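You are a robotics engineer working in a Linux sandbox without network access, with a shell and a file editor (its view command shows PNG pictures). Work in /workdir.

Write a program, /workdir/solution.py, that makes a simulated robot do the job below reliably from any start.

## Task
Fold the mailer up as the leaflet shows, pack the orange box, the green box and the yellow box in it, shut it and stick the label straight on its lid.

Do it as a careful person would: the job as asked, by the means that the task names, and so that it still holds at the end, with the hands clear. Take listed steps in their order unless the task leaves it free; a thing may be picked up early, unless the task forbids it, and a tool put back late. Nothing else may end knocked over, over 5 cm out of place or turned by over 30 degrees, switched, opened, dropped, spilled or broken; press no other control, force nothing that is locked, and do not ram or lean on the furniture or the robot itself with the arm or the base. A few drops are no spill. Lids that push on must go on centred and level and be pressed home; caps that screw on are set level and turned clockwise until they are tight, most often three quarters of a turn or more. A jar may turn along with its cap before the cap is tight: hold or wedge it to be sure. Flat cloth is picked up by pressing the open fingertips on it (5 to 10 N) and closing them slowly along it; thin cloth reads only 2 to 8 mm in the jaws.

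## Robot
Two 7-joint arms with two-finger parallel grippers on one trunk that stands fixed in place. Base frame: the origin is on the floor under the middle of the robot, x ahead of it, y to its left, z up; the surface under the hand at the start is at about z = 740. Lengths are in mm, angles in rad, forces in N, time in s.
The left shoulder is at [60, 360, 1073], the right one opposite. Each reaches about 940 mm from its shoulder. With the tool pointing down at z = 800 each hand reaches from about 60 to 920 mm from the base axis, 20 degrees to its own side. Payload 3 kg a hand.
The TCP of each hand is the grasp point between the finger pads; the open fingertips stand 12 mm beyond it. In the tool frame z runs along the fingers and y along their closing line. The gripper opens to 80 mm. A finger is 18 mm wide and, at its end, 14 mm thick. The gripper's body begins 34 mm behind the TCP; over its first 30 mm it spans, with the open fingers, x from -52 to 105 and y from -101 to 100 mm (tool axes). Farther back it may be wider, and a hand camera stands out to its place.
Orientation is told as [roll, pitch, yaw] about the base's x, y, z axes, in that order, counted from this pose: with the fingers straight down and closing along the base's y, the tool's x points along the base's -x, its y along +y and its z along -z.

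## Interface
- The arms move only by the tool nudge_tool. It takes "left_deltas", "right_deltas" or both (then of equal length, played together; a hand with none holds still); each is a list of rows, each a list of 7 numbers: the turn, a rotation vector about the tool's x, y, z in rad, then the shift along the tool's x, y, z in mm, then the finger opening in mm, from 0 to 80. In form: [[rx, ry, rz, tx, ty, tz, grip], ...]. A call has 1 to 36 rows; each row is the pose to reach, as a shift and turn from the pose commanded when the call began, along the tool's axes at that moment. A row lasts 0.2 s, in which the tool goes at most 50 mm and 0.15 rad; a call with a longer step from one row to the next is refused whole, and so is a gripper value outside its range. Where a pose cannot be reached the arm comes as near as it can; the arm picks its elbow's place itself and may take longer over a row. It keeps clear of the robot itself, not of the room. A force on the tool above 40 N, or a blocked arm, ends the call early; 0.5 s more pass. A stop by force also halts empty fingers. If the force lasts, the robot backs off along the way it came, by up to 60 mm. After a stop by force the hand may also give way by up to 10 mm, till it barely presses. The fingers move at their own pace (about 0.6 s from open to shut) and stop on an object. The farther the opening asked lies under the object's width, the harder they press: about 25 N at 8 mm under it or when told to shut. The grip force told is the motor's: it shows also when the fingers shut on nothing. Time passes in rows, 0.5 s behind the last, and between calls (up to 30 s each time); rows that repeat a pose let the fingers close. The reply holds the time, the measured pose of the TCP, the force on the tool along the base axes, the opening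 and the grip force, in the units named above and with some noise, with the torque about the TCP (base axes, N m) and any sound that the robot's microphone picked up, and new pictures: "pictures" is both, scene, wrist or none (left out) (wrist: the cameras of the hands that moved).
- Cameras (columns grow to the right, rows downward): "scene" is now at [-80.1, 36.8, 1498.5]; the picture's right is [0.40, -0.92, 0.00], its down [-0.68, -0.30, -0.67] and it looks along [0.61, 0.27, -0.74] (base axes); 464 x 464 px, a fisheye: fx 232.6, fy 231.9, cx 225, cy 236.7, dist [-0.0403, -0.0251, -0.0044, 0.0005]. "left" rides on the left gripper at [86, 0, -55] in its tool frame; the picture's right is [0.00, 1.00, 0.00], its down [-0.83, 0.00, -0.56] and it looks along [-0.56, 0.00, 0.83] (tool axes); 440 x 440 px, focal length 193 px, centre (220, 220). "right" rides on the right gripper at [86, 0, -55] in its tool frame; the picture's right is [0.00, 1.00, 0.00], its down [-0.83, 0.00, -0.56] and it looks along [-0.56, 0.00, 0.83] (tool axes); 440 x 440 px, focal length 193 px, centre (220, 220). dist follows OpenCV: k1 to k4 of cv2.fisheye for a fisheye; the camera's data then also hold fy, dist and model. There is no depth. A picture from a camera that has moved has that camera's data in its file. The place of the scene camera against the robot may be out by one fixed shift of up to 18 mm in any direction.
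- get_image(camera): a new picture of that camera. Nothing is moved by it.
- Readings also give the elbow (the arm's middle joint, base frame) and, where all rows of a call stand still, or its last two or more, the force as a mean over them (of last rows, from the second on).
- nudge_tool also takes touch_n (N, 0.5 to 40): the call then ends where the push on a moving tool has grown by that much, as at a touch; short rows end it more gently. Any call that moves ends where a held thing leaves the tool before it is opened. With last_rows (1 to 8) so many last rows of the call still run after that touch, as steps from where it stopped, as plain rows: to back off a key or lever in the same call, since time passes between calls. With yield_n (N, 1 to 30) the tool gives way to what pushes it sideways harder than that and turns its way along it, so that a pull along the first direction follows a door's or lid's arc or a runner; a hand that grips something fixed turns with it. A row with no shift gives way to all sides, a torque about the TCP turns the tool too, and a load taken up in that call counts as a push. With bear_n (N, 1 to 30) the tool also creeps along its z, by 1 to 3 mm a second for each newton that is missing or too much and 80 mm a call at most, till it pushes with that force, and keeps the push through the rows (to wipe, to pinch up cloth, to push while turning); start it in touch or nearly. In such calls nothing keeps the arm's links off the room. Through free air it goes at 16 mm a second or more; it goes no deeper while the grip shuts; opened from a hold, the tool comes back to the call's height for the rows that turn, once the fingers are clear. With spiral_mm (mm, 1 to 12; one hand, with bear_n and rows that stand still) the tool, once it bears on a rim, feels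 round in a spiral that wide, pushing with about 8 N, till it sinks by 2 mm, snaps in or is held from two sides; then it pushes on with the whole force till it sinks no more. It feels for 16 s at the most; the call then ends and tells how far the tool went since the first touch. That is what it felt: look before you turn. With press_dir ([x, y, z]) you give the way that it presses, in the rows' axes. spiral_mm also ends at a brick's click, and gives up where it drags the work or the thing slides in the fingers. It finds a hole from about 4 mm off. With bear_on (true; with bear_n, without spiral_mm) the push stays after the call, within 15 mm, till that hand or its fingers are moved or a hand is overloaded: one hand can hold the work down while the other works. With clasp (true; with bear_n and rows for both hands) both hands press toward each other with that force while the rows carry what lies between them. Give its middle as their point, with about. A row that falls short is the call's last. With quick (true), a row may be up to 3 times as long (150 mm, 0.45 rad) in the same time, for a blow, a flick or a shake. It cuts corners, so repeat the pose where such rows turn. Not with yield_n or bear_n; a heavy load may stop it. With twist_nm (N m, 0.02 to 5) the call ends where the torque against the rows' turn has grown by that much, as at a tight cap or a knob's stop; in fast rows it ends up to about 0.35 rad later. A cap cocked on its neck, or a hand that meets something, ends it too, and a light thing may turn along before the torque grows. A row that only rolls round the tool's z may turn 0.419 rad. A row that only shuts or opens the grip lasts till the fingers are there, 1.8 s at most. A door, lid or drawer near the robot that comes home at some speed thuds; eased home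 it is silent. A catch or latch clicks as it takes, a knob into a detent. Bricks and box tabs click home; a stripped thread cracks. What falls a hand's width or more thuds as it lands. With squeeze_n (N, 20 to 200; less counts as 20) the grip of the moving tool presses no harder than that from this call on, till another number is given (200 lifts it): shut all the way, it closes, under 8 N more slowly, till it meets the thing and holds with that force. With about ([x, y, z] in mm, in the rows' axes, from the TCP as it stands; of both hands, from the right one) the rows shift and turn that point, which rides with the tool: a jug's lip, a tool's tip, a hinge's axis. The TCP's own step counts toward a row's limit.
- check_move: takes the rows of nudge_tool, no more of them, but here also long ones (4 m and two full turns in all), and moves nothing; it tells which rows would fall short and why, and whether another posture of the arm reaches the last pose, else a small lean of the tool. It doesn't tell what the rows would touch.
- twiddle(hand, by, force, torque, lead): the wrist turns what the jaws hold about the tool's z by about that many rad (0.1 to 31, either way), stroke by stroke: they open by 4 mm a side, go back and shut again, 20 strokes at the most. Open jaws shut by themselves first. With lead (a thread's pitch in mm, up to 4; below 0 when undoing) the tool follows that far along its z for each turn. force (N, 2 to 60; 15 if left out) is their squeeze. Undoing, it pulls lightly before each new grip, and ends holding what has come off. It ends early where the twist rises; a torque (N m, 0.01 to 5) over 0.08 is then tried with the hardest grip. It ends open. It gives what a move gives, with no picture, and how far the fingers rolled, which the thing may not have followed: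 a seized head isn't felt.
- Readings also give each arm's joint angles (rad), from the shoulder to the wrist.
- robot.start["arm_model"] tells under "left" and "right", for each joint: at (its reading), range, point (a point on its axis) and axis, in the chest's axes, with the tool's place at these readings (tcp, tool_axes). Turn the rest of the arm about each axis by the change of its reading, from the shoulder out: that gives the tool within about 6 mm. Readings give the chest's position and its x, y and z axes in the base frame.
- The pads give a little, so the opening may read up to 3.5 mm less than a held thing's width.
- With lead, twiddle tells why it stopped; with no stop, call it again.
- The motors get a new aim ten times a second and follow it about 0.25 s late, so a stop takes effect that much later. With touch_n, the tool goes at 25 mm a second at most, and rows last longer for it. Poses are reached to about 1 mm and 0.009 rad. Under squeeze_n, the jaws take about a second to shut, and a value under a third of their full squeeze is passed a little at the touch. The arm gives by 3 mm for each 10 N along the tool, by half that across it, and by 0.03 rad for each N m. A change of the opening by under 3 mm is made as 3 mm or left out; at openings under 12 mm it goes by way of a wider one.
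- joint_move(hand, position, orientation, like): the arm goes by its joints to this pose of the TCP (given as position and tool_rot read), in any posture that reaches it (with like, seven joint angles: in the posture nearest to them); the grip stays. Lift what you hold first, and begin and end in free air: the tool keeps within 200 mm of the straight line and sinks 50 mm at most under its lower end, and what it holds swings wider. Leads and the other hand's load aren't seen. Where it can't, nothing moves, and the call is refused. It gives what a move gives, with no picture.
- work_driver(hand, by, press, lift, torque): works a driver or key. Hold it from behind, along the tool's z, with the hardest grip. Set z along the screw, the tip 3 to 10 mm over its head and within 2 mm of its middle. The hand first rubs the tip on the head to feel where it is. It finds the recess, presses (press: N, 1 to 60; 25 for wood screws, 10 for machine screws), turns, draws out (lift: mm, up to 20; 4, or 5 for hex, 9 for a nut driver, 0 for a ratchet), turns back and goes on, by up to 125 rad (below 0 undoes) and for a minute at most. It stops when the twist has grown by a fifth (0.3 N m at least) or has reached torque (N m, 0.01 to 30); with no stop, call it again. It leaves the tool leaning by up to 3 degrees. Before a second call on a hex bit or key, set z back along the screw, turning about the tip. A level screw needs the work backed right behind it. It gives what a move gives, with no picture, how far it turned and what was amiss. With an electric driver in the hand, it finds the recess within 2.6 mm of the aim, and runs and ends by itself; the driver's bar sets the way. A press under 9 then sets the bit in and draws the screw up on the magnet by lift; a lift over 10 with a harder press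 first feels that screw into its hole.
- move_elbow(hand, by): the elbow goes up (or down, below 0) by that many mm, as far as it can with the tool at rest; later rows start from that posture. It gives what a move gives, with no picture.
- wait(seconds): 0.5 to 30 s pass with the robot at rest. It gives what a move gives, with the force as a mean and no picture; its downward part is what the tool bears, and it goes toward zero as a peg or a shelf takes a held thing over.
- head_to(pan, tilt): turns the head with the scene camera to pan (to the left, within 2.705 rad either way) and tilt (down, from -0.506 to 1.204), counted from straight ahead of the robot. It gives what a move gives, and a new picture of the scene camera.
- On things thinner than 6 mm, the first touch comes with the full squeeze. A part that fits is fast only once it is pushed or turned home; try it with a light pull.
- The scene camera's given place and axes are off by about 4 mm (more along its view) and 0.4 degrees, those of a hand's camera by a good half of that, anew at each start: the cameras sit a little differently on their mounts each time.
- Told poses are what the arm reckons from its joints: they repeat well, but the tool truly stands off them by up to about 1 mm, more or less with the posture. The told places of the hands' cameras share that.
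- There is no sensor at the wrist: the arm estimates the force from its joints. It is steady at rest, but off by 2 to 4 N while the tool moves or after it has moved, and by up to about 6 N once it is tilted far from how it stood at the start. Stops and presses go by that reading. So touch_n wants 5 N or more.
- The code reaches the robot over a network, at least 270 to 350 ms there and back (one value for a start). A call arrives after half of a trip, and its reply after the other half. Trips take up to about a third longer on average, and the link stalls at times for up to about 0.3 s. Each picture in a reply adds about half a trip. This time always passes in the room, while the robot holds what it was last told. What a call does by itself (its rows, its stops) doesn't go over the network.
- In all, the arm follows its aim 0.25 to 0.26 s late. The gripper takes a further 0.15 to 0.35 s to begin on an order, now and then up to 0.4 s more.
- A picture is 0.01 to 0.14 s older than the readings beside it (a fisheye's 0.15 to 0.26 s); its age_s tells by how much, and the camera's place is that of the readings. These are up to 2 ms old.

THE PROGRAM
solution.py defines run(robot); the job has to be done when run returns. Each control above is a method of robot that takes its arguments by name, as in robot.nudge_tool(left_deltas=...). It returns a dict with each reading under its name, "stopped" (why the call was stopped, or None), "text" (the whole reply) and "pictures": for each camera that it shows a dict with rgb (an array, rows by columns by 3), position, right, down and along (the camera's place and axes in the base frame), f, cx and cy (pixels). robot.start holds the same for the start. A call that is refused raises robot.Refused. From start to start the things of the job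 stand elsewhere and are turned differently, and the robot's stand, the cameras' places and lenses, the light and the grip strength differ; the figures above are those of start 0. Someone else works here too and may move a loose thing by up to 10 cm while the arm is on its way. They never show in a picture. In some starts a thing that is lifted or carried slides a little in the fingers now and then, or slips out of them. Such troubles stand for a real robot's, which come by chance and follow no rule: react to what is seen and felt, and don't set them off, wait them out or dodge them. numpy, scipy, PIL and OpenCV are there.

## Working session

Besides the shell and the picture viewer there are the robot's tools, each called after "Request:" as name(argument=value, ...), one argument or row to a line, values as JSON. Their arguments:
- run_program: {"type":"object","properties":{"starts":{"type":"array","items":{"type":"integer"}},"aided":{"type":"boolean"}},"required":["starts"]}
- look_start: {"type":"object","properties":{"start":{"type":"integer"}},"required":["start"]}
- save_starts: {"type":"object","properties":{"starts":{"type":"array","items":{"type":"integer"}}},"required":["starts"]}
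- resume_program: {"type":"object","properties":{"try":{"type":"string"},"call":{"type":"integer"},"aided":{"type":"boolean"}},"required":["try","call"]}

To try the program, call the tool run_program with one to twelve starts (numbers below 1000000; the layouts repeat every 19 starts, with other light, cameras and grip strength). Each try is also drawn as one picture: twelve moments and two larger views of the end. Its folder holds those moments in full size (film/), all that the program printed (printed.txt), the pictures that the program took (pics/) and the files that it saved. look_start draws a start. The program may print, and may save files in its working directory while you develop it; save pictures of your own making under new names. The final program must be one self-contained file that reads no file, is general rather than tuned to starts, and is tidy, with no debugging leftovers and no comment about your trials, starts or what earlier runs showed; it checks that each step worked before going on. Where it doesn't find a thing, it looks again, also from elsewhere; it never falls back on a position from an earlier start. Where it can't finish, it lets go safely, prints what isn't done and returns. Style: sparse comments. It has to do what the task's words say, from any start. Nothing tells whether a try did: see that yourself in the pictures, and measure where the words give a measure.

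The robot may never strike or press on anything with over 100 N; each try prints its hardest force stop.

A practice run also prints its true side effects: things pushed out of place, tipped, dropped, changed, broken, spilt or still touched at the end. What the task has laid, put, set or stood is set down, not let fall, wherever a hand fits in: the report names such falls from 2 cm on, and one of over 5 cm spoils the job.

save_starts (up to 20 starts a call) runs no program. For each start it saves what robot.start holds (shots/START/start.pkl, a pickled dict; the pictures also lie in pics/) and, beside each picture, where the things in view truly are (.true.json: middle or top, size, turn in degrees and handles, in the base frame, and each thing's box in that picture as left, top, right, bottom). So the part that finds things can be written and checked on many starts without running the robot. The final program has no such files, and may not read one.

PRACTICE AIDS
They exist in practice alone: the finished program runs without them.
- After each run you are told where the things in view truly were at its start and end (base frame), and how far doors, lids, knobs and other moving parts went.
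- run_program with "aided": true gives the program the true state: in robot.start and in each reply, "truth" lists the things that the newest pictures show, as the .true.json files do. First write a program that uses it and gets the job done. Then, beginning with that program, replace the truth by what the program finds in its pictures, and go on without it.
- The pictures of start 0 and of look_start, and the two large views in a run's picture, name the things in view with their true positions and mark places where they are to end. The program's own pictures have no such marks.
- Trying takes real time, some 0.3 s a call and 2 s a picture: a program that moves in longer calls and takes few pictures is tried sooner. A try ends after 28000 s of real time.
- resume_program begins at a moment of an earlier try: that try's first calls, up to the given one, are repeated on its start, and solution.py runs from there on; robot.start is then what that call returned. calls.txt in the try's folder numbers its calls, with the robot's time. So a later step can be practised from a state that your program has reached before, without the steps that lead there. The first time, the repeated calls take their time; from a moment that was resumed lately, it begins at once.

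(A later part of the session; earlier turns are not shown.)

```bash
cd /workdir && cat src/a_geom.py src/b_pics.py
```

```text
"""Fold a mailer, pack three boxes in it, shut it and stick the label on its lid.

Lengths are in mm and angles in degrees. The mailer's own frame has its origin on the
table under the middle of the floor panel, x toward the lid and y to the left.
A side is 1 for left and -1 for right.
"""
import cv2
import numpy as np
from scipy.spatial.transform import Rotation

TABLE = 740.0
UP = np.array([0.0, 0.0, 1.0])
HANDS = {1: 'left', -1: 'right'}
DOWN = np.diag([-1.0, 1.0, -1.0])


class Trouble(Exception):
    """A step did not go as it should."""


def sin(angle):
    return np.sin(np.radians(angle))


def cos(angle):
    return np.cos(np.radians(angle))


def heading(angle):
    return np.array([cos(angle), sin(angle), 0.0])


def turn(axis, angle):
    x, y, z = axis
    cross = np.array([[0, -z, y], [z, 0, -x], [-y, x, 0]])
    return np.eye(3) + sin(angle) * cross + (1 - cos(angle)) * cross @ cross


def place(points, pose):
    """Points of a thing's own frame in the base frame."""
    return np.asarray(points, float) @ turn(UP, pose['yaw']).T + [pose['x'], pose['y'], pose['z']]


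def local(points, pose):
    return (np.asarray(points, float) - [pose['x'], pose['y'], pose['z']]) @ turn(UP, pose['yaw'])


def block(xs, ys, zs):
    return np.array([(x, y, z) for x in xs for y in ys for z in zs], float)


def patch(x0, x1, y0, y1, z=0.0, gap=10):
    """A level rectangle as evenly spread points."""
    xs, ys = (np.linspace(a, b, int((b - a) / gap) + 2) for a, b in ((x0, x1), (y0, y1)))
    return block(xs, ys, [z])


def ring(half_x, half_y, z=0.0, gap=10):
    points = patch(-half_x, half_x, -half_y, half_y, z, gap)
    return points[np.isclose(abs(points[:, :2]), [half_x, half_y]).any(1)]


# ---- The mailer ----

def mirrored(half):
    return half + [(x, -y) for x, y in half[::-1]]


def die_cut():
    """Each panel of the flat blank: its parent, a point and the axis of its crease, and its outline."""
    ear = [(63.5, 95), (132.3, 95), (130.3, 126), (117, 151.7), (66, 151.7), (63.5, 148)]
    wing = [(137, 87.5), (142, 105), (154, 123), (170, 138), (187, 150), (225, 150), (247, 87.5)]
    panels = {
        'floor': (None, None, None, mirrored([(-61.5, 98.5), (61.5, 98.5)])),
        'front': ('floor', (-61.5, 0), (0, 1), mirrored([(-134.5, 95), (-61.5, 95)])),
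        'back': ('floor', (61.5, 0), (0, -1), mirrored([(61.5, 95), (134.5, 95)])),
        'lid': ('back', (134.5, 0), (0, -1), mirrored([(134.5, 87.5), (254, 87.5)])),
        'tuck': ('lid', (254, 0), (0, -1), mirrored([(254, 81.5), (302, 81.5), (315, 76), (320, 64)]))}
    for side in HANDS:
        for name, parent, outline in (
                ('front ear', 'front', [(-x, y) for x, y in ear]),
                ('back ear', 'back', ear),
                ('wing', 'lid', wing),
                ('outer', 'floor', [(-62.3, 98.5), (62.3, 98.5), (62.3, 171.4), (-62.3, 171.4)]),
                ('top', ('outer', side), [(-58.5, 171.4), (58.5, 171.4), (58.5, 178.2), (-58.5, 178.2)]),
                ('inner', ('top', side), [(-58.3, 178.2), (58.3, 178.2), (55, 248), (-55, 248)])):
            outline = [(x, side * y) for x, y in outline]
            panels[name, side] = (parent, (0, outline[0][1]), (side, 0), outline)
    return panels


PANELS = die_cut()
SLABS = {name: np.array([(x, y, z) for z in (0, 3) for x, y in panel[3]]) for name, panel in PANELS.items()}


def mailer_bodies(state):
    """The corners of each panel, for a state that holds the pose and the angle of each crease."""
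    frames = {'floor': (turn(UP, state['yaw']), place((0, 0, 0), state))}
    for name, (parent, point, axis, _) in PANELS.items():
        if parent:
            axes, origin = frames[parent]
            hinge, fold = np.array([*point, 1.5]), turn((*axis, 0), state[name])
            frames[name] = axes @ fold, origin + axes @ (hinge - fold @ hinge)
    return [SLABS[name] @ axes.T + origin for name, (axes, origin) in frames.items()]


def surface(bodies, gap=12):
    """Points spread over slabs."""
    points = []
    for body in bodies:
        face = body[len(body) // 2:]
        for a, b in zip(face, np.roll(face, 1, 0)):
            for rim in np.linspace(a, b, int(np.linalg.norm(a - b) / gap) + 1, endpoint=False):
                points += [rim, (rim + face.mean(0)) / 2]
    return np.array(points)


# ---- Pictures ----

# Ranges of hue and strength in the plane of log(red / green) and log(blue / green).
COLOURS = {'brown': (-80, -30, 0.17, 1.2), 'blue': (105, 160, 0.25, 9), 'orange': (-60, -15, 0.7, 9),
           'yellow': (-100, -70, 0.6, 9), 'green': (-180, -125, 0.4, 9)}


class Camera:
    """What is learnt about a camera: its white, and how far it sits off its told place."""

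    def __init__(self, name, picture):
        self.name = name
        rgb = cv2.blur(picture['rgb'], (3, 3)).reshape(-1, 3) + 1.0
        rgb = rgb[(rgb[:, 1] > 80) & (rgb.max(1) < 252)]
        counts, edges, _ = np.histogram2d(*np.log(rgb[:, ::2] / rgb[:, 1:2]).T, 60, [(-0.3, 0.3)] * 2)
        peak = np.unravel_index(cv2.GaussianBlur(counts, (0, 0), 1.5).argmax(), counts.shape)
        red, blue = np.exp(edges[list(peak)] + 0.005)
        self.white, self.grey = np.float32([red, 1, blue]), np.float32(np.median(rgb[:, 1]))
        self.fix = np.zeros(7)  # shift, turn, and by how many pixels things look too fat


class View:
    def __init__(self, camera, picture, opening=None):
        self.camera, self.picture = camera, picture
        self.centre = np.array(picture['position'], float)
        self.axes = np.array([picture[key] for key in ('right', 'down', 'along')], float)
        self.rgb = (picture['rgb'] / camera.white).astype(np.float32) + 1
        smooth = cv2.GaussianBlur(self.rgb, (0, 0), 0.7)
        red, blue = np.log(smooth[..., ::2] / smooth[..., 1:2]).transpose(2, 0, 1)
        self.hue, self.strength = np.degrees(np.arctan2(blue, red)), np.hypot(red, blue) * (smooth.max(2) > 25)
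        self.maps = {name: self.tinted(*limits) for name, limits in COLOURS.items()}
        self.maps['warm'] = np.clip((self.rgb[..., 0] - self.rgb[..., 2]) / (self.rgb[..., 0] + 10), -0.05, 0.4) / 0.35
        self.maps['light'] = np.log(self.rgb.mean(2) / camera.grey)
        self.maps['dark'] = np.float32((self.maps['light'] < -0.6) & (self.strength < 0.35))
        self.clear = np.ones(self.hue.shape, np.float32)
        if opening is not None:
            self.hide_hand(opening)

    def tinted(self, first, last, weakest, strongest):
        return np.float32((self.hue > first) & (self.hue < last) & (self.strength > weakest) & (self.strength < strongest))

    def hide_hand(self, opening):
        axes = np.array([(0, 1, 0), (-0.828, 0, -0.561), (-0.561, 0, 0.828)])
        parts = [block((-19, 19), (-150, 150), (-31, -32))]
        for inner in (opening / 2 - 2, -opening / 2 + 2):
            outer = inner + np.sign(inner or 1) * np.array([19, 32])
            parts.append(np.vstack([block((-11, 11), (inner, outer[0]), [14]), block((-12, 12), (inner, outer[1]), [-32])]))
        for part in parts:
            seen = (part - (86, 0, -55)) @ axes.T
            paint(self.clear, seen[:, :2] / seen[:, 2:] * self.picture['f'] + (self.picture['cx'], self.picture['cy']), 0)
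        self.clear[-50:] = 0

    def project(self, points):
        picture, fix = self.picture, self.camera.fix
        seen = (points - self.centre) @ self.axes.T - fix[:3]
        x, y, z = np.moveaxis(seen - np.cross(np.radians(fix[3:6]), seen), -1, 0)
        if picture.get('model') == 'fisheye':
            radius = np.hypot(x, y) + 1e-9
            angle = np.arctan2(radius, z)
            scale = angle * np.polyval([*picture['dist'][::-1], 1], angle ** 2) / radius
        else:
            scale = 1 / np.maximum(z, 10)
        return np.stack([picture['cx'] + picture['f'] * x * scale,
                         picture['cy'] + picture.get('fy', picture['f']) * y * scale], -1)

    def cover(self, bodies):
        """The mask of convex bodies."""
        mask = np.zeros(self.clear.shape, np.float32)
        for pixels in np.split(self.project(np.vstack(bodies)), np.cumsum([len(b) for b in bodies[:-1]], dtype=int)):
            paint(mask, pixels, 1)
        return mask


def paint(image, pixels, value):
    hull = cv2.convexHull(np.int32(np.round((pixels - 0.5) * 16)))
    cv2.fillConvexPoly(image, hull, value, shift=4)


def sample(image, pixels):
    grid = np.float32(pixels - 0.5).reshape(len(pixels), -1, 2)
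    return cv2.remap(image, grid, None, cv2.INTER_LINEAR).reshape(pixels.shape[:-1])


def from_above(views, key, grid):
    """The mean of one map over the views, at a grid of points."""
    total, count = 0, 0
    for view in views:
        pixels = view.project(grid)
        clear = sample(view.clear, pixels)
        total, count = total + clear * sample(view.maps[key], pixels), count + clear
    return np.float32(total / np.maximum(count, 0.9))


def match(views, pattern, centre, span, yaws, cell):
    """Where a pattern of (map, weight, points) fits best on the table: the pose and its score."""
    reach = int(max(np.hypot(*points[:, :2].T).max() for _, _, points in pattern) / cell) + 2
    xs, ys = (middle + cell * np.arange(-(half // cell) - reach, half // cell + reach + 1)
              for middle, half in zip(centre, span))
    layers = []
    for key, weight, points in pattern:
        for z in np.unique(points[:, 2]):
            seen = from_above(views, key, np.stack(np.meshgrid(xs, ys, TABLE + z, indexing='ij'), -1)[:, :, 0])
            layers.append((seen, weight / len(points), points[points[:, 2] == z]))
    best = None, -np.inf
    for yaw in yaws:
        scores = 0
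        for seen, weight, points in layers:
            kernel = np.zeros((2 * reach + 1,) * 2, np.float32)
            np.add.at(kernel, tuple(np.round(points @ turn(UP, -yaw) / cell + reach).astype(int).T[:2]), weight)
            scores = scores + cv2.matchTemplate(seen, kernel, cv2.TM_CCORR)
        i, j = np.unravel_index(scores.argmax(), scores.shape)
        if scores[i, j] > best[1]:
            best = dict(x=xs[i + reach], y=ys[j + reach], z=TABLE, yaw=float(yaw)), scores[i, j]
    return best


def contour(view, bodies):
    """Points along the silhouette, as mixes of the bodies' corners, and their outward normals."""
    pixels = view.project(np.vstack(bodies))
    mixes, normals, first = [], [], 0
    for body in bodies:
        hull = first + cv2.convexHull(np.float32(pixels[first:first + len(body)]), returnPoints=False).ravel()
        first += len(body)
        for i, j in zip(hull, np.roll(hull, -1)):
            along = pixels[j] - pixels[i]
            length = np.linalg.norm(along)
            count = min(int(length / 3), 100)
            for share in (np.arange(count) + 0.5) / max(count, 1):
                mix = np.zeros(len(pixels))
                mix[i], mix[j] = 1 - share, share
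                mixes.append(mix)
                normals.append((along[1] / length, -along[0] / length))
    return np.reshape(mixes, (-1, len(pixels))), np.reshape(normals, (-1, 2))


def edges(view, key, bodies, reach):
    """Where one map falls off near the silhouette: the mixes, the normals and the pixels found."""
    mixes, normals = contour(view, bodies)
    if not len(mixes):
        return mixes, normals, normals
    pixels = view.project(mixes @ np.vstack(bodies))
    steps = np.arange(-reach - 1.5, reach + 1.6, 0.5)
    probes = pixels[:, None] + steps[:, None] * normals[:, None]
    profile = sample(cv2.GaussianBlur(view.maps[key], (0, 0), 0.8), probes)
    fall = profile[:, :-4] - profile[:, 4:]
    peak = (fall * (1 - 0.3 * (steps[2:-2] / reach) ** 2))[:, 1:-1].argmax(1) + 1
    before, top, after = (fall[np.arange(len(fall)), peak + i] for i in (-1, 0, 1))
    offset = steps[peak + 2] + 0.25 * np.clip((before - after) / np.minimum(before + after - 2 * top, -1e-6), -2, 2)
    good = (top > 0.3) & (sample(view.clear, probes).min(1) > 0.99)
    good &= sample(view.cover(bodies), probes[:, steps > 1.9]).max(1) < 0.5
    return mixes[good], normals[good], (pixels + offset[:, None] * normals)[good]


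def fit(views, key, shape, state, doubts, reaches=(8, 5, 3, 2, 2), calibrate=False):
    """Fits the silhouette of shape(state) to the views; doubts gives the free values and their spreads."""
    cameras = list({view.camera: None for view in views}) if calibrate else []
    names, state = list(doubts), dict(state)
    values = np.concatenate([[state[name] for name in names]] + [camera.fix for camera in cameras])
    prior, spread = values.copy(), list(doubts.values())
    for camera in cameras:
        spread += [10, 10, 10, 0.4, 0.4, 0.4, 0.5] if camera.name == 'scene' else [2, 2, 2.5, 0.25, 0.25, 0.25, 0.5]
    spread = np.array(spread, float)

    def adopt(values):
        state.update(zip(names, values))
        for camera, fix in zip(cameras, np.reshape(values[len(names):], (-1, 7))):
            camera.fix = fix.copy()
        return shape(state)

    def misses(values):
        corners = np.vstack(adopt(values))
        return np.concatenate([((view.project(mixes @ corners) - found) * normals).sum(1) + view.camera.fix[6]
                               for view, (mixes, normals, found) in zip(views, seen)])

    for reach in reaches:
        seen = [edges(view, key, adopt(values), reach) for view in views]
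        miss = misses(values)
        slopes = np.array([(misses(values + step) - miss) * 100 for step in np.diag(spread / 100)]).T
        move = np.zeros(len(values))
        for _ in range(4):
            weights = 0.5 / (1 + ((miss + slopes @ move) / (0.3 * reach)) ** 2) ** 2
            weighted = slopes.T * weights
            move = -np.linalg.solve(weighted @ slopes + np.eye(len(values)), weighted @ miss + (values - prior) / spread)
        values = values + move * spread
    adopt(values)
    return state


def overlap(views, key, bodies, excused=None):
    """How well the bodies and the colour near them cover each other, from 0 to 1; in one place any colour will do."""
    both = either = 0
    for view in views:
        mask = view.cover(bodies)
        colour = view.maps[key] * cv2.dilate(mask, np.ones((25, 25), np.uint8))
        if excused is not None:
            colour = np.maximum(colour, mask * view.cover([excused]))
        both, either = both + (mask * colour * view.clear).sum(), either + (np.maximum(mask, colour) * view.clear).sum()
    return both / max(either, 1)
```

```bash
cd /workdir && cat src/c_find.py; cat dev.py; cat build.py; cat snap.py; ls runs/105_start39 runs/105_start39/film; ls runs/105_start39/pics | tail -12; tail -22 runs/105_start39/calls.txt
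```

```text
# ---- Finding things ----

BOXES = {'orange': (78, 46), 'green': (64, 42), 'yellow': (56, 36)}
BOARD = block((-65, 65), (-140, 140), (0, 8))
LABEL = block((-57, 57), (-38, 38), [0])


def best_angle(views, state, crease):
    """The angle of one crease that explains the brown best; the present one unless another is clearly better."""
    weights = [(2 * view.maps['brown'] - 1) * view.clear for view in views]

    def score(angle):
        bodies = mailer_bodies({**state, crease: angle})
        return sum((view.cover(bodies) * weight).sum() for view, weight in zip(views, weights))

    other = max(range(-30, 125, 6), key=lambda angle: score(angle) - 0.5 * abs(angle - state[crease]))
    return float(other) if score(other) > score(state[crease]) + 60 else state[crease]


def find_mailer(views, state, moved=(), span=None):
    """The mailer near a guess, with the creases that may have moved; with a span it is sought that far off."""
    state = dict(state)
    if span:
        points = local(surface(mailer_bodies(state)), state) * (0.96, 0.96, 1)
        points[:, 2] = np.round(points[:, 2] / 25) * 25
        yaws = state['yaw'] + np.arange(-60, 61, 5)
        state.update(match(views, [('brown', 1, points)], (state['x'], state['y']), span, yaws, 8)[0])
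    doubts = {'x': 20, 'y': 20, 'yaw': 5}
    doubts.update({name: 8 if name in moved else 2 for name in PANELS if name in moved or state.get(name)})
    state = fit(views, 'warm', mailer_bodies, state, doubts, (12, 8, 5))
    for _ in range(3):
        before = dict(state)
        for crease in moved:
            state[crease] = best_angle(views, state, crease)
        settled = state == before
        state = fit(views, 'warm', mailer_bodies, state, doubts, (5, 3, 2, 2))
        if settled:
            break
    # Boxes and label are not brown.
    contents = block((-58, 58), (-45, 45), [77]) if state['lid'] > 60 else block((-58, 58), (-90, 90), (3, 20))
    return state if overlap(views, 'brown', mailer_bodies(state), place(contents, state)) > 0.9 else None


def find_table(views, mailer):
    """A frame on the table's near edge, at y = 0."""
    xs, ys = np.arange(mailer['x'] - 350, mailer['x'], 1.0), np.arange(-400.0, 401, 8)
    grid = block(xs, ys, [TABLE]).reshape(len(xs), len(ys), 3)
    # The head sees roughly where the top begins; only the hands see its edge without the face below it.
    top = from_above([view for view in views if view.camera.name == 'scene'], 'light', grid + (10, 0, 0)) > -0.35
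    rise = 0
    for view in views:
        if view.camera.name != 'scene':
            pixels = view.project(grid)
            light, clear = sample(view.maps['light'], pixels), sample(view.clear * (1 - view.maps['brown']), pixels)
            rise = rise + np.clip(light[6:] - light[:-6], 0, 0.3) * (clear[6:] * clear[:-6] > 0.99) * top[6:]
    best = None, 0.05 * len(ys)
    for yaw in np.arange(-8, 8.1, 0.5):
        votes = sum(np.roll(column, round(y * sin(yaw))) for column, y in zip(rise.T, ys))
        votes = np.convolve(votes, np.ones(5) / 5, 'same')
        if votes.max() > best[1]:
            best = dict(x=xs[votes.argmax() + 3], y=0.0, z=TABLE, yaw=yaw), votes.max()
    return best[0]


def seek(views, pattern, table, yaws, cell):
    """Matches a pattern anywhere on the table."""
    return match(views, pattern, (table['x'] + 260, 0), (230, 640), yaws, cell)


def find_board(views, table):
    pose, score = seek(views, [('blue', 1, ring(52, 128, 8)), ('blue', -1, ring(80, 155, 8))], table, range(0, 180, 6), 8)
    if score > 0.3:
        return fit(views, 'blue', lambda state: [place(BOARD, state)], pose, dict(x=10, y=10, yaw=4))


def find_feeder(views, table):
    """The label's frame on the feeder, x away from its free end."""
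    body = np.vstack([patch(-25, 78, y, y + 6, 72) for y in (-53, 47)] + [patch(66, 78, -45, 45, 72)])
    pattern = [('dark', 1, body), ('dark', 0.5, patch(-20, 70, -45, 45, 20)), ('dark', -1, patch(-20, 48, -28, 28, 75)),
               ('dark', -0.3, ring(100, 100, 75))]
    pose, score = seek(views, pattern, table, range(-60, 61, 6), 6)
    if score > 0.5:
        return dict(pose, z=TABLE + 75.5)


def label_map(view):
    view.maps['label'] = 2.5 * np.clip(cv2.morphologyEx(view.maps['light'], cv2.MORPH_CLOSE, np.ones((9, 9))), -0.3, 0.5)


def find_label(views, guess):
    for view in views:
        label_map(view)
    pose = fit(views, 'label', lambda state: [place(LABEL, state)], guess, dict(x=15, y=15, yaw=8), (14, 10, 6, 3, 2, 2))
    seen = sum(len(edges(view, 'label', [place(LABEL, pose)], 1.5)[0]) for view in views)
    if seen > 0.5 * sum(len(contour(view, [place(LABEL, pose)])[0]) for view in views):
        return pose


def box_body(name, pose):
    length, width = BOXES[name]
    return place(block((-length / 2, length / 2), (-width / 2, width / 2), (0, 16)), pose)


def vivid(view, name):
    """A box's colour where it is too bright to be card in shadow."""
    return view.maps[name] * (view.rgb.max(2) > 0.4 * view.camera.grey)


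def find_box(view, name, guess, board, span=(140, 140)):
    """A box in a close view, within a span of a guess."""
    length, width = BOXES[name]
    first, last = COLOURS[name][:2]
    tint = view.tinted(first - 8, last + 8, 0.2, 9)
    near = view.cover([place(block((-span[0], span[0]), (-span[1], span[1]), (0, 24)), guess)]) * view.clear
    count, parts = cv2.connectedComponents(np.uint8(cv2.dilate(tint * near, np.ones((3, 3)))))
    sizes = np.bincount(parts.ravel(), (vivid(view, name) * near).ravel(), count)
    pattern = [('box', 1, patch(-length / 2, length / 2, -width / 2, width / 2, 16, 3))]
    for part in np.argsort(-sizes)[:min(3, (sizes > 40).sum())]:
        view.maps['box'] = np.zeros_like(tint)
        paint(view.maps['box'], np.argwhere((parts == part) & (tint > 0))[:, ::-1] + 0.5, 1)
        pose = match([view], pattern, (guess['x'], guess['y']), [max(span)] * 2, range(0, 180, 6), 3)[0]
        if (abs(local((pose['x'], pose['y'], 0), board)[:2]) < (65, 140)).all():
            pose['z'] += 8
        pose = fit([view], 'box', lambda state: [box_body(name, state)], pose, dict(x=10, y=10, yaw=10), (10, 8, 5, 3, 2))
        if overlap([view], 'box', [box_body(name, pose)]) > 0.55:
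            return pose


def packed(views, name, mailer):
    inside = place(block((-58, 58), (-90, 90), (3, 20)), mailer)
    return sum((vivid(view, name) * view.cover([inside]) * view.clear).sum() for view in views) > 20


# ======== DEV ========
import pickle, time, traceback, base64, zlib
STATE = None
STOP = None
DENSE = ()
KEYS = ()
SHORT = {'front': 'F', 'back': 'B', 'lid': 'lid', 'tuck': 'tuck', **{(k, s): n + v for s, n in ((1, 'l'), (-1, 'r')) for k, v in {'front ear': 'FE', 'back ear': 'BE', 'wing': 'W', 'outer': 'O', 'top': 'T', 'inner': 'I'}.items()}}
LONG = {'mailer front wall': 'front', 'mailer back wall': 'back', 'mailer lid': 'lid', 'mailer tuck flap': 'tuck', **{f'mailer {HANDS[s]} {a}': (k, s) for s in HANDS for a, k in {'front ear': 'front ear', 'back ear': 'back ear', 'lid wing': 'wing', 'outer wall': 'outer', 'wall top': 'top', 'inner wall': 'inner'}.items()}}
QR = np.array([[-2.86, -1.73, -2.86, 0.1, -2.86, -0.58, -3.65], [2.86, 1.73, 2.86, 3.04, 2.86, 3.12, 2.08]])
def L(*a):
    with open('log.txt', 'a') as f: print(*a, file=f)
def truth_of(reply):
    T = {}
    for t in reply.get('truth') or []:
        if t['name'] in LONG: T[LONG[t['name']]] = t['now']
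        elif t['name'] == 'mailer': T.update(x=t['centre'][0], y=t['centre'][1], yaw=(t['yaw'] + 180) % 180 - 90, tilt=t['tilt'], zz=t['centre'][2])
        else: T[t['name']] = t
    for t in reply.get('truth') or []:
        if 'back' not in T and 'x' in T and t['name'].endswith('back ear') and t['now'] > 40:
            c = local(t['centre'], dict(x=T['x'], y=T['y'], z=TABLE, yaw=T['yaw'])); r = 28 * sin(t['now'])
            T['back'] = np.degrees(np.arctan2(c[2] - 1.5, c[0] - 61.5) - np.arctan2(r, 36))
    return T
def fmt(p): return '(%.1f,%.1f,%.1f)' % (p['x'], p['y'], p['yaw']) if p and 'x' in p else str(None)
class Proxy:
    def __init__(s, r, n=0): s.r, s.n, s.Refused, s.start, s.job, s.last, s.T = r, n, r.Refused, r.start, None, r.start, {}
    def __getattr__(s, name):
        f = getattr(s.r, name)
        def call(**k):
            where = [fr for fr in traceback.extract_stack() if fr.name not in ('move', 'both', 'go', 'fly', 'call', 'peek', 'wait', '<lambda>')][-1]
            dense = name == 'nudge_tool' and 'pictures' not in k and any(fr.name in DENSE for fr in traceback.extract_stack())
            if dense: k['pictures'] = 'both'
            try: rep = f(**k)
            except s.Refused as e:
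                L('   REFUSED', where.name, e); raise
            s.n += 1; s.last = rep if rep['pictures'] else s.last; s.T.update(truth_of(rep))
            msg = ''
            for side, h in HANDS.items():
                if h + '_deltas' in k:
                    o, ax, _ = s.job.arms.aim[side]; want = o + ax @ np.array(k[h + '_deltas'][-1][3:6])
                    e = (np.array(rep[h + '_position']) - want) @ turn(UP, s.job.mailer['yaw'])
                    msg += ' %s[%d] e=%s w=%.1f' % (h[0], len(k[h + '_deltas']), ','.join('%.1f' % v for v in e), rep[h + '_width']) + (' g=%.0f' % rep[h + '_grip_force'] if rep[h + '_grip_force'] > 2 and rep[h + '_width'] > 1 else '')
                q = np.array(rep[h + '_joint angles']); mg = np.minimum(q - QR[0], QR[1] - q)
                if h + '_deltas' in k and mg.min() < 0.15 or k.get('hand') == h: msg += ' %sq=%s' % (h[0], ','.join('%.1f' % v for v in q))
                F = np.array(rep[h + '_ft_force']) @ turn(UP, s.job.mailer['yaw'])
                if np.abs(F).max() > 4: msg += ' %sF=%s' % (h[0], ','.join('%.0f' % v for v in F))
            odd = [l for l in rep['text'].split('\n') if any(w in l for w in ('reach', 'heard', 'short', 'itself', 'near'))]
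            L(s.n, 't=%.0f' % rep['clock'], '%s:%d' % (where.name, where.lineno), msg, 'STOP ' + rep['stopped'][:90] if rep['stopped'] else '', *[l[:200] for l in odd])
            if dense:
                T = truth_of(rep); L('        T', fmt(T), 'tilt', T.get('tilt'), *['%s=%.1f' % (n, T[k]) for k, n in SHORT.items() if abs(T.get(k, 0)) > 2.5 and (not KEYS or n in KEYS)])
            return rep
        return call
def pack_pics(views):
    return [(v.camera.name, {**v.picture, 'rgb': cv2.imencode('.png', v.picture['rgb'])[1]}, v.opening) for v in views]
_vinit = View.__init__
def vinit(s, c, p, opening=None): _vinit(s, c, p, opening); s.opening = opening
View.__init__ = vinit
PX = None
def record(kind, views, *args):
    with open('looks.pkl', 'ab') as f:
        pickle.dump(dict(kind=kind, n=PX.n, pics=pack_pics(views), args=args, truth=truth_of(PX.last), cams={n: dict(c.__dict__) for n, c in PX.job.cameras.items()}), f)
_fm, _fl, _fb, _pk = find_mailer, find_label, find_box, packed
def find_mailer(views, state, moved=(), span=None):
    t = time.process_time(); out = _fm(views, state, moved, span); record('mailer', views, dict(state), list(moved), span, out); T = truth_of(PX.last)
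    if out: L('   SEEN', fmt(out), 'true', fmt(T), 'tilt', T.get('tilt'), 'ov=%.2f' % overlap(views, 'brown', mailer_bodies(out)), *['%s=%.0f/%s' % (n, out[k], '%.0f' % T[k] if k in T else '?') for k, n in SHORT.items() if abs(out[k]) > 2.5 or abs(T.get(k, 0)) > 2.5], 'cpu %.1f' % (time.process_time() - t))
    else: L('   NOT SEEN span', span, 'true', fmt(T), *['%s=%.0f' % (n, T[k]) for k, n in SHORT.items() if abs(T.get(k, 0)) > 2.5])
    return out
def tt(name):
    t = truth_of(PX.last).get(name); return t and (t['centre'], t['yaw'], t['tilt'])
def find_label(views, guess):
    out = _fl(views, guess); record('label', views, dict(guess), out); L('   LABEL', fmt(out), 'true', tt('label')); return out
def find_box(view, name, guess, board, *a):
    out = _fb(view, name, guess, board, *a); record('box', [view], name, dict(guess), board, a, out); L('   BOX', name, fmt(out), 'true', tt(name + ' box')); return out
def packed(views, name, mailer):
    out = _pk(views, name, mailer); record('packed', views, name, dict(mailer), out); t = tt(name + ' box')
    L('   PACKED', name, out, t and (local(t[0], mailer).round(), t[1] - round(mailer['yaw']), t[2])); return out
_sw = hanging
def hanging(view, name, *a):
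    out = _sw(view, name, *a); record('swing', [view], name, a, out); L('   SWING', name, out); return out
_bp = Job.best_place
def best_place(s, rooms, depths):
    g, gap = _bp(s, rooms, depths); L('   ROOM', rooms[0], 'now %.0f' % s.gaps(rooms[0], s.mailer)[0], 'best', fmt(g), '%.0f' % gap); return g, gap
Job.best_place = best_place
_att = Job.withdraw
def withdraw(s):
    import sys
    L('   WITHDRAW', str(sys.exc_info()[1])[:60], *[f'{fr.name}:{fr.lineno}' for fr in traceback.extract_tb(sys.exc_info()[2])]); _att(s)
Job.withdraw = withdraw
def run(robot):
    global PX
    st = pickle.loads(zlib.decompress(base64.b64decode(STATE))) if STATE else None
    PX = px = Proxy(robot, st['n'] if st else 0)
    if st: px.start = dict(robot.start, pictures={})
    job = px.job = Job(px)
    if st:
        job.__dict__.update(st['job'])
        for n, d in st['cams'].items(): job.cameras[n] = Camera.__new__(Camera); job.cameras[n].__dict__.update(d)
        if st['boxes']: job.look()
    steps = job.steps(); states = {}
    for i, (name, step) in enumerate(steps):
        if st and i < st['i']: continue
        states[i] = dict(i=i, name=name, n=px.n, boxes=name.startswith('pack'), job={k: pickle.loads(pickle.dumps(v)) for k, v in job.__dict__.items() if k not in ('robot', 'arms', 'cameras', 'views')}, cams={n: dict(c.__dict__) for n, c in job.cameras.items()})
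        pickle.dump(states, open('states.pkl', 'wb'))
        if i == STOP: print('stopped before', name); return
        L('==', i, name, 'call', px.n)
        try: step()
        except Trouble as trouble:
            job.withdraw(); print(f'Stopped in {i} {name}: {trouble}'); L('FAILED', name, trouble); return
        except Exception:
            L('FAILED', traceback.format_exc()); raise
        if i == 0: L('   table', fmt(job.table), 'board', fmt(job.board), 'label', fmt(job.label), *[(n, c.fix.round(1)) for n, c in job.cameras.items()])
    L('DONE'); print('done')
"""build.py [stop=N] [from=RUN:STEP] [x=extra.py] | final"""
import sys,glob,pickle,zlib,base64
s=''.join(open(f).read() for f in sorted(glob.glob('/workdir/src/*.py')))
A=dict(a.split('=') for a in sys.argv[1:] if '=' in a)
if 'final' not in sys.argv:
    d=open('/workdir/dev.py').read()
    if 'stop' in A: d=d.replace('STOP = None','STOP = '+A['stop'])
    if 'dense' in A: d=d.replace('DENSE = ()','DENSE = '+repr(A['dense'].split(',')))
    if 'tries' in A: s=s.replace('for _ in range(5):\n            trouble','for _ in range(%s):\n            trouble'%A['tries'])
    if 'split' in A: s=s.replace('batch, rows = rows[:36], rows[36:]','k = %s if any(fr.name in DENSE for fr in traceback.extract_stack()) else 36; batch, rows = rows[:k], rows[k:]'%A['split'])
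    if 'keys' in A: d=d.replace('KEYS = ()','KEYS = '+repr(A['keys'].split(',')))
    if 'from' in A:
        run,i=A['from'].split(':'); run=glob.glob(f'/workdir/runs/{run}*')[0]; st=pickle.load(open(run+'/states.pkl','rb'))[int(i)]
        d=d.replace('STATE = None','STATE = '+repr(base64.b64encode(zlib.compress(pickle.dumps(st))).decode())); print('resume',run.split('/')[-1],'call',st['n'],st['name'])
    s+=d
    if 'x' in A: s+=open(A['x']).read()
open('/workdir/solution.py','w').write(s); compile(s,'s','exec')

def run(robot):
    T = {}
    for c in ('scene', 'left', 'right'): T.update(truth_of(robot.get_image(camera=c)))
    print(robot.start['text'][:900])
    print(fmt(T), 'tilt', T.get('tilt'), *['%s=%.1f' % (n, T[k]) for k, n in SHORT.items() if abs(T.get(k, 0)) > 2.5])
runs/105_start39:
calls.txt
film
film.png
pics
printed.txt
solution.py

runs/105_start39/film:
00_0s.png
01_27s.png
02_71s.png
03_111s.png
04_182s.png
05_265s.png
06_348s.png
07_478s.png
08_627s.png
09_702s.png
10_822s.png
11_935s.png
271_scene.json
271_scene.png
284_left.json
284_left.png
284_right.json
284_right.png
284_scene.json
284_scene.png
286_left.json
286_left.png
287_left.json
287_left.png
238 857.4 s nudge_tool
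239 864.1 s nudge_tool
240 868.3 s nudge_tool
241 875.1 s nudge_tool
242 877.4 s nudge_tool
243 878.6 s nudge_tool
244 880.9 s nudge_tool
245 886.0 s nudge_tool
246 891.4 s nudge_tool
247 893.6 s nudge_tool
248 898.6 s nudge_tool
249 902.2 s nudge_tool
250 905.1 s nudge_tool
251 907.1 s nudge_tool
252 913.5 s nudge_tool
253 916.2 s nudge_tool
254 919.6 s nudge_tool
255 921.1 s nudge_tool
256 925.4 s nudge_tool
257 929.6 s nudge_tool
258 931.3 s nudge_tool
259 934.7 s nudge_tool
```

```bash
cd /workdir && cp solution.py final_105.py
```

```text
(no output)
```

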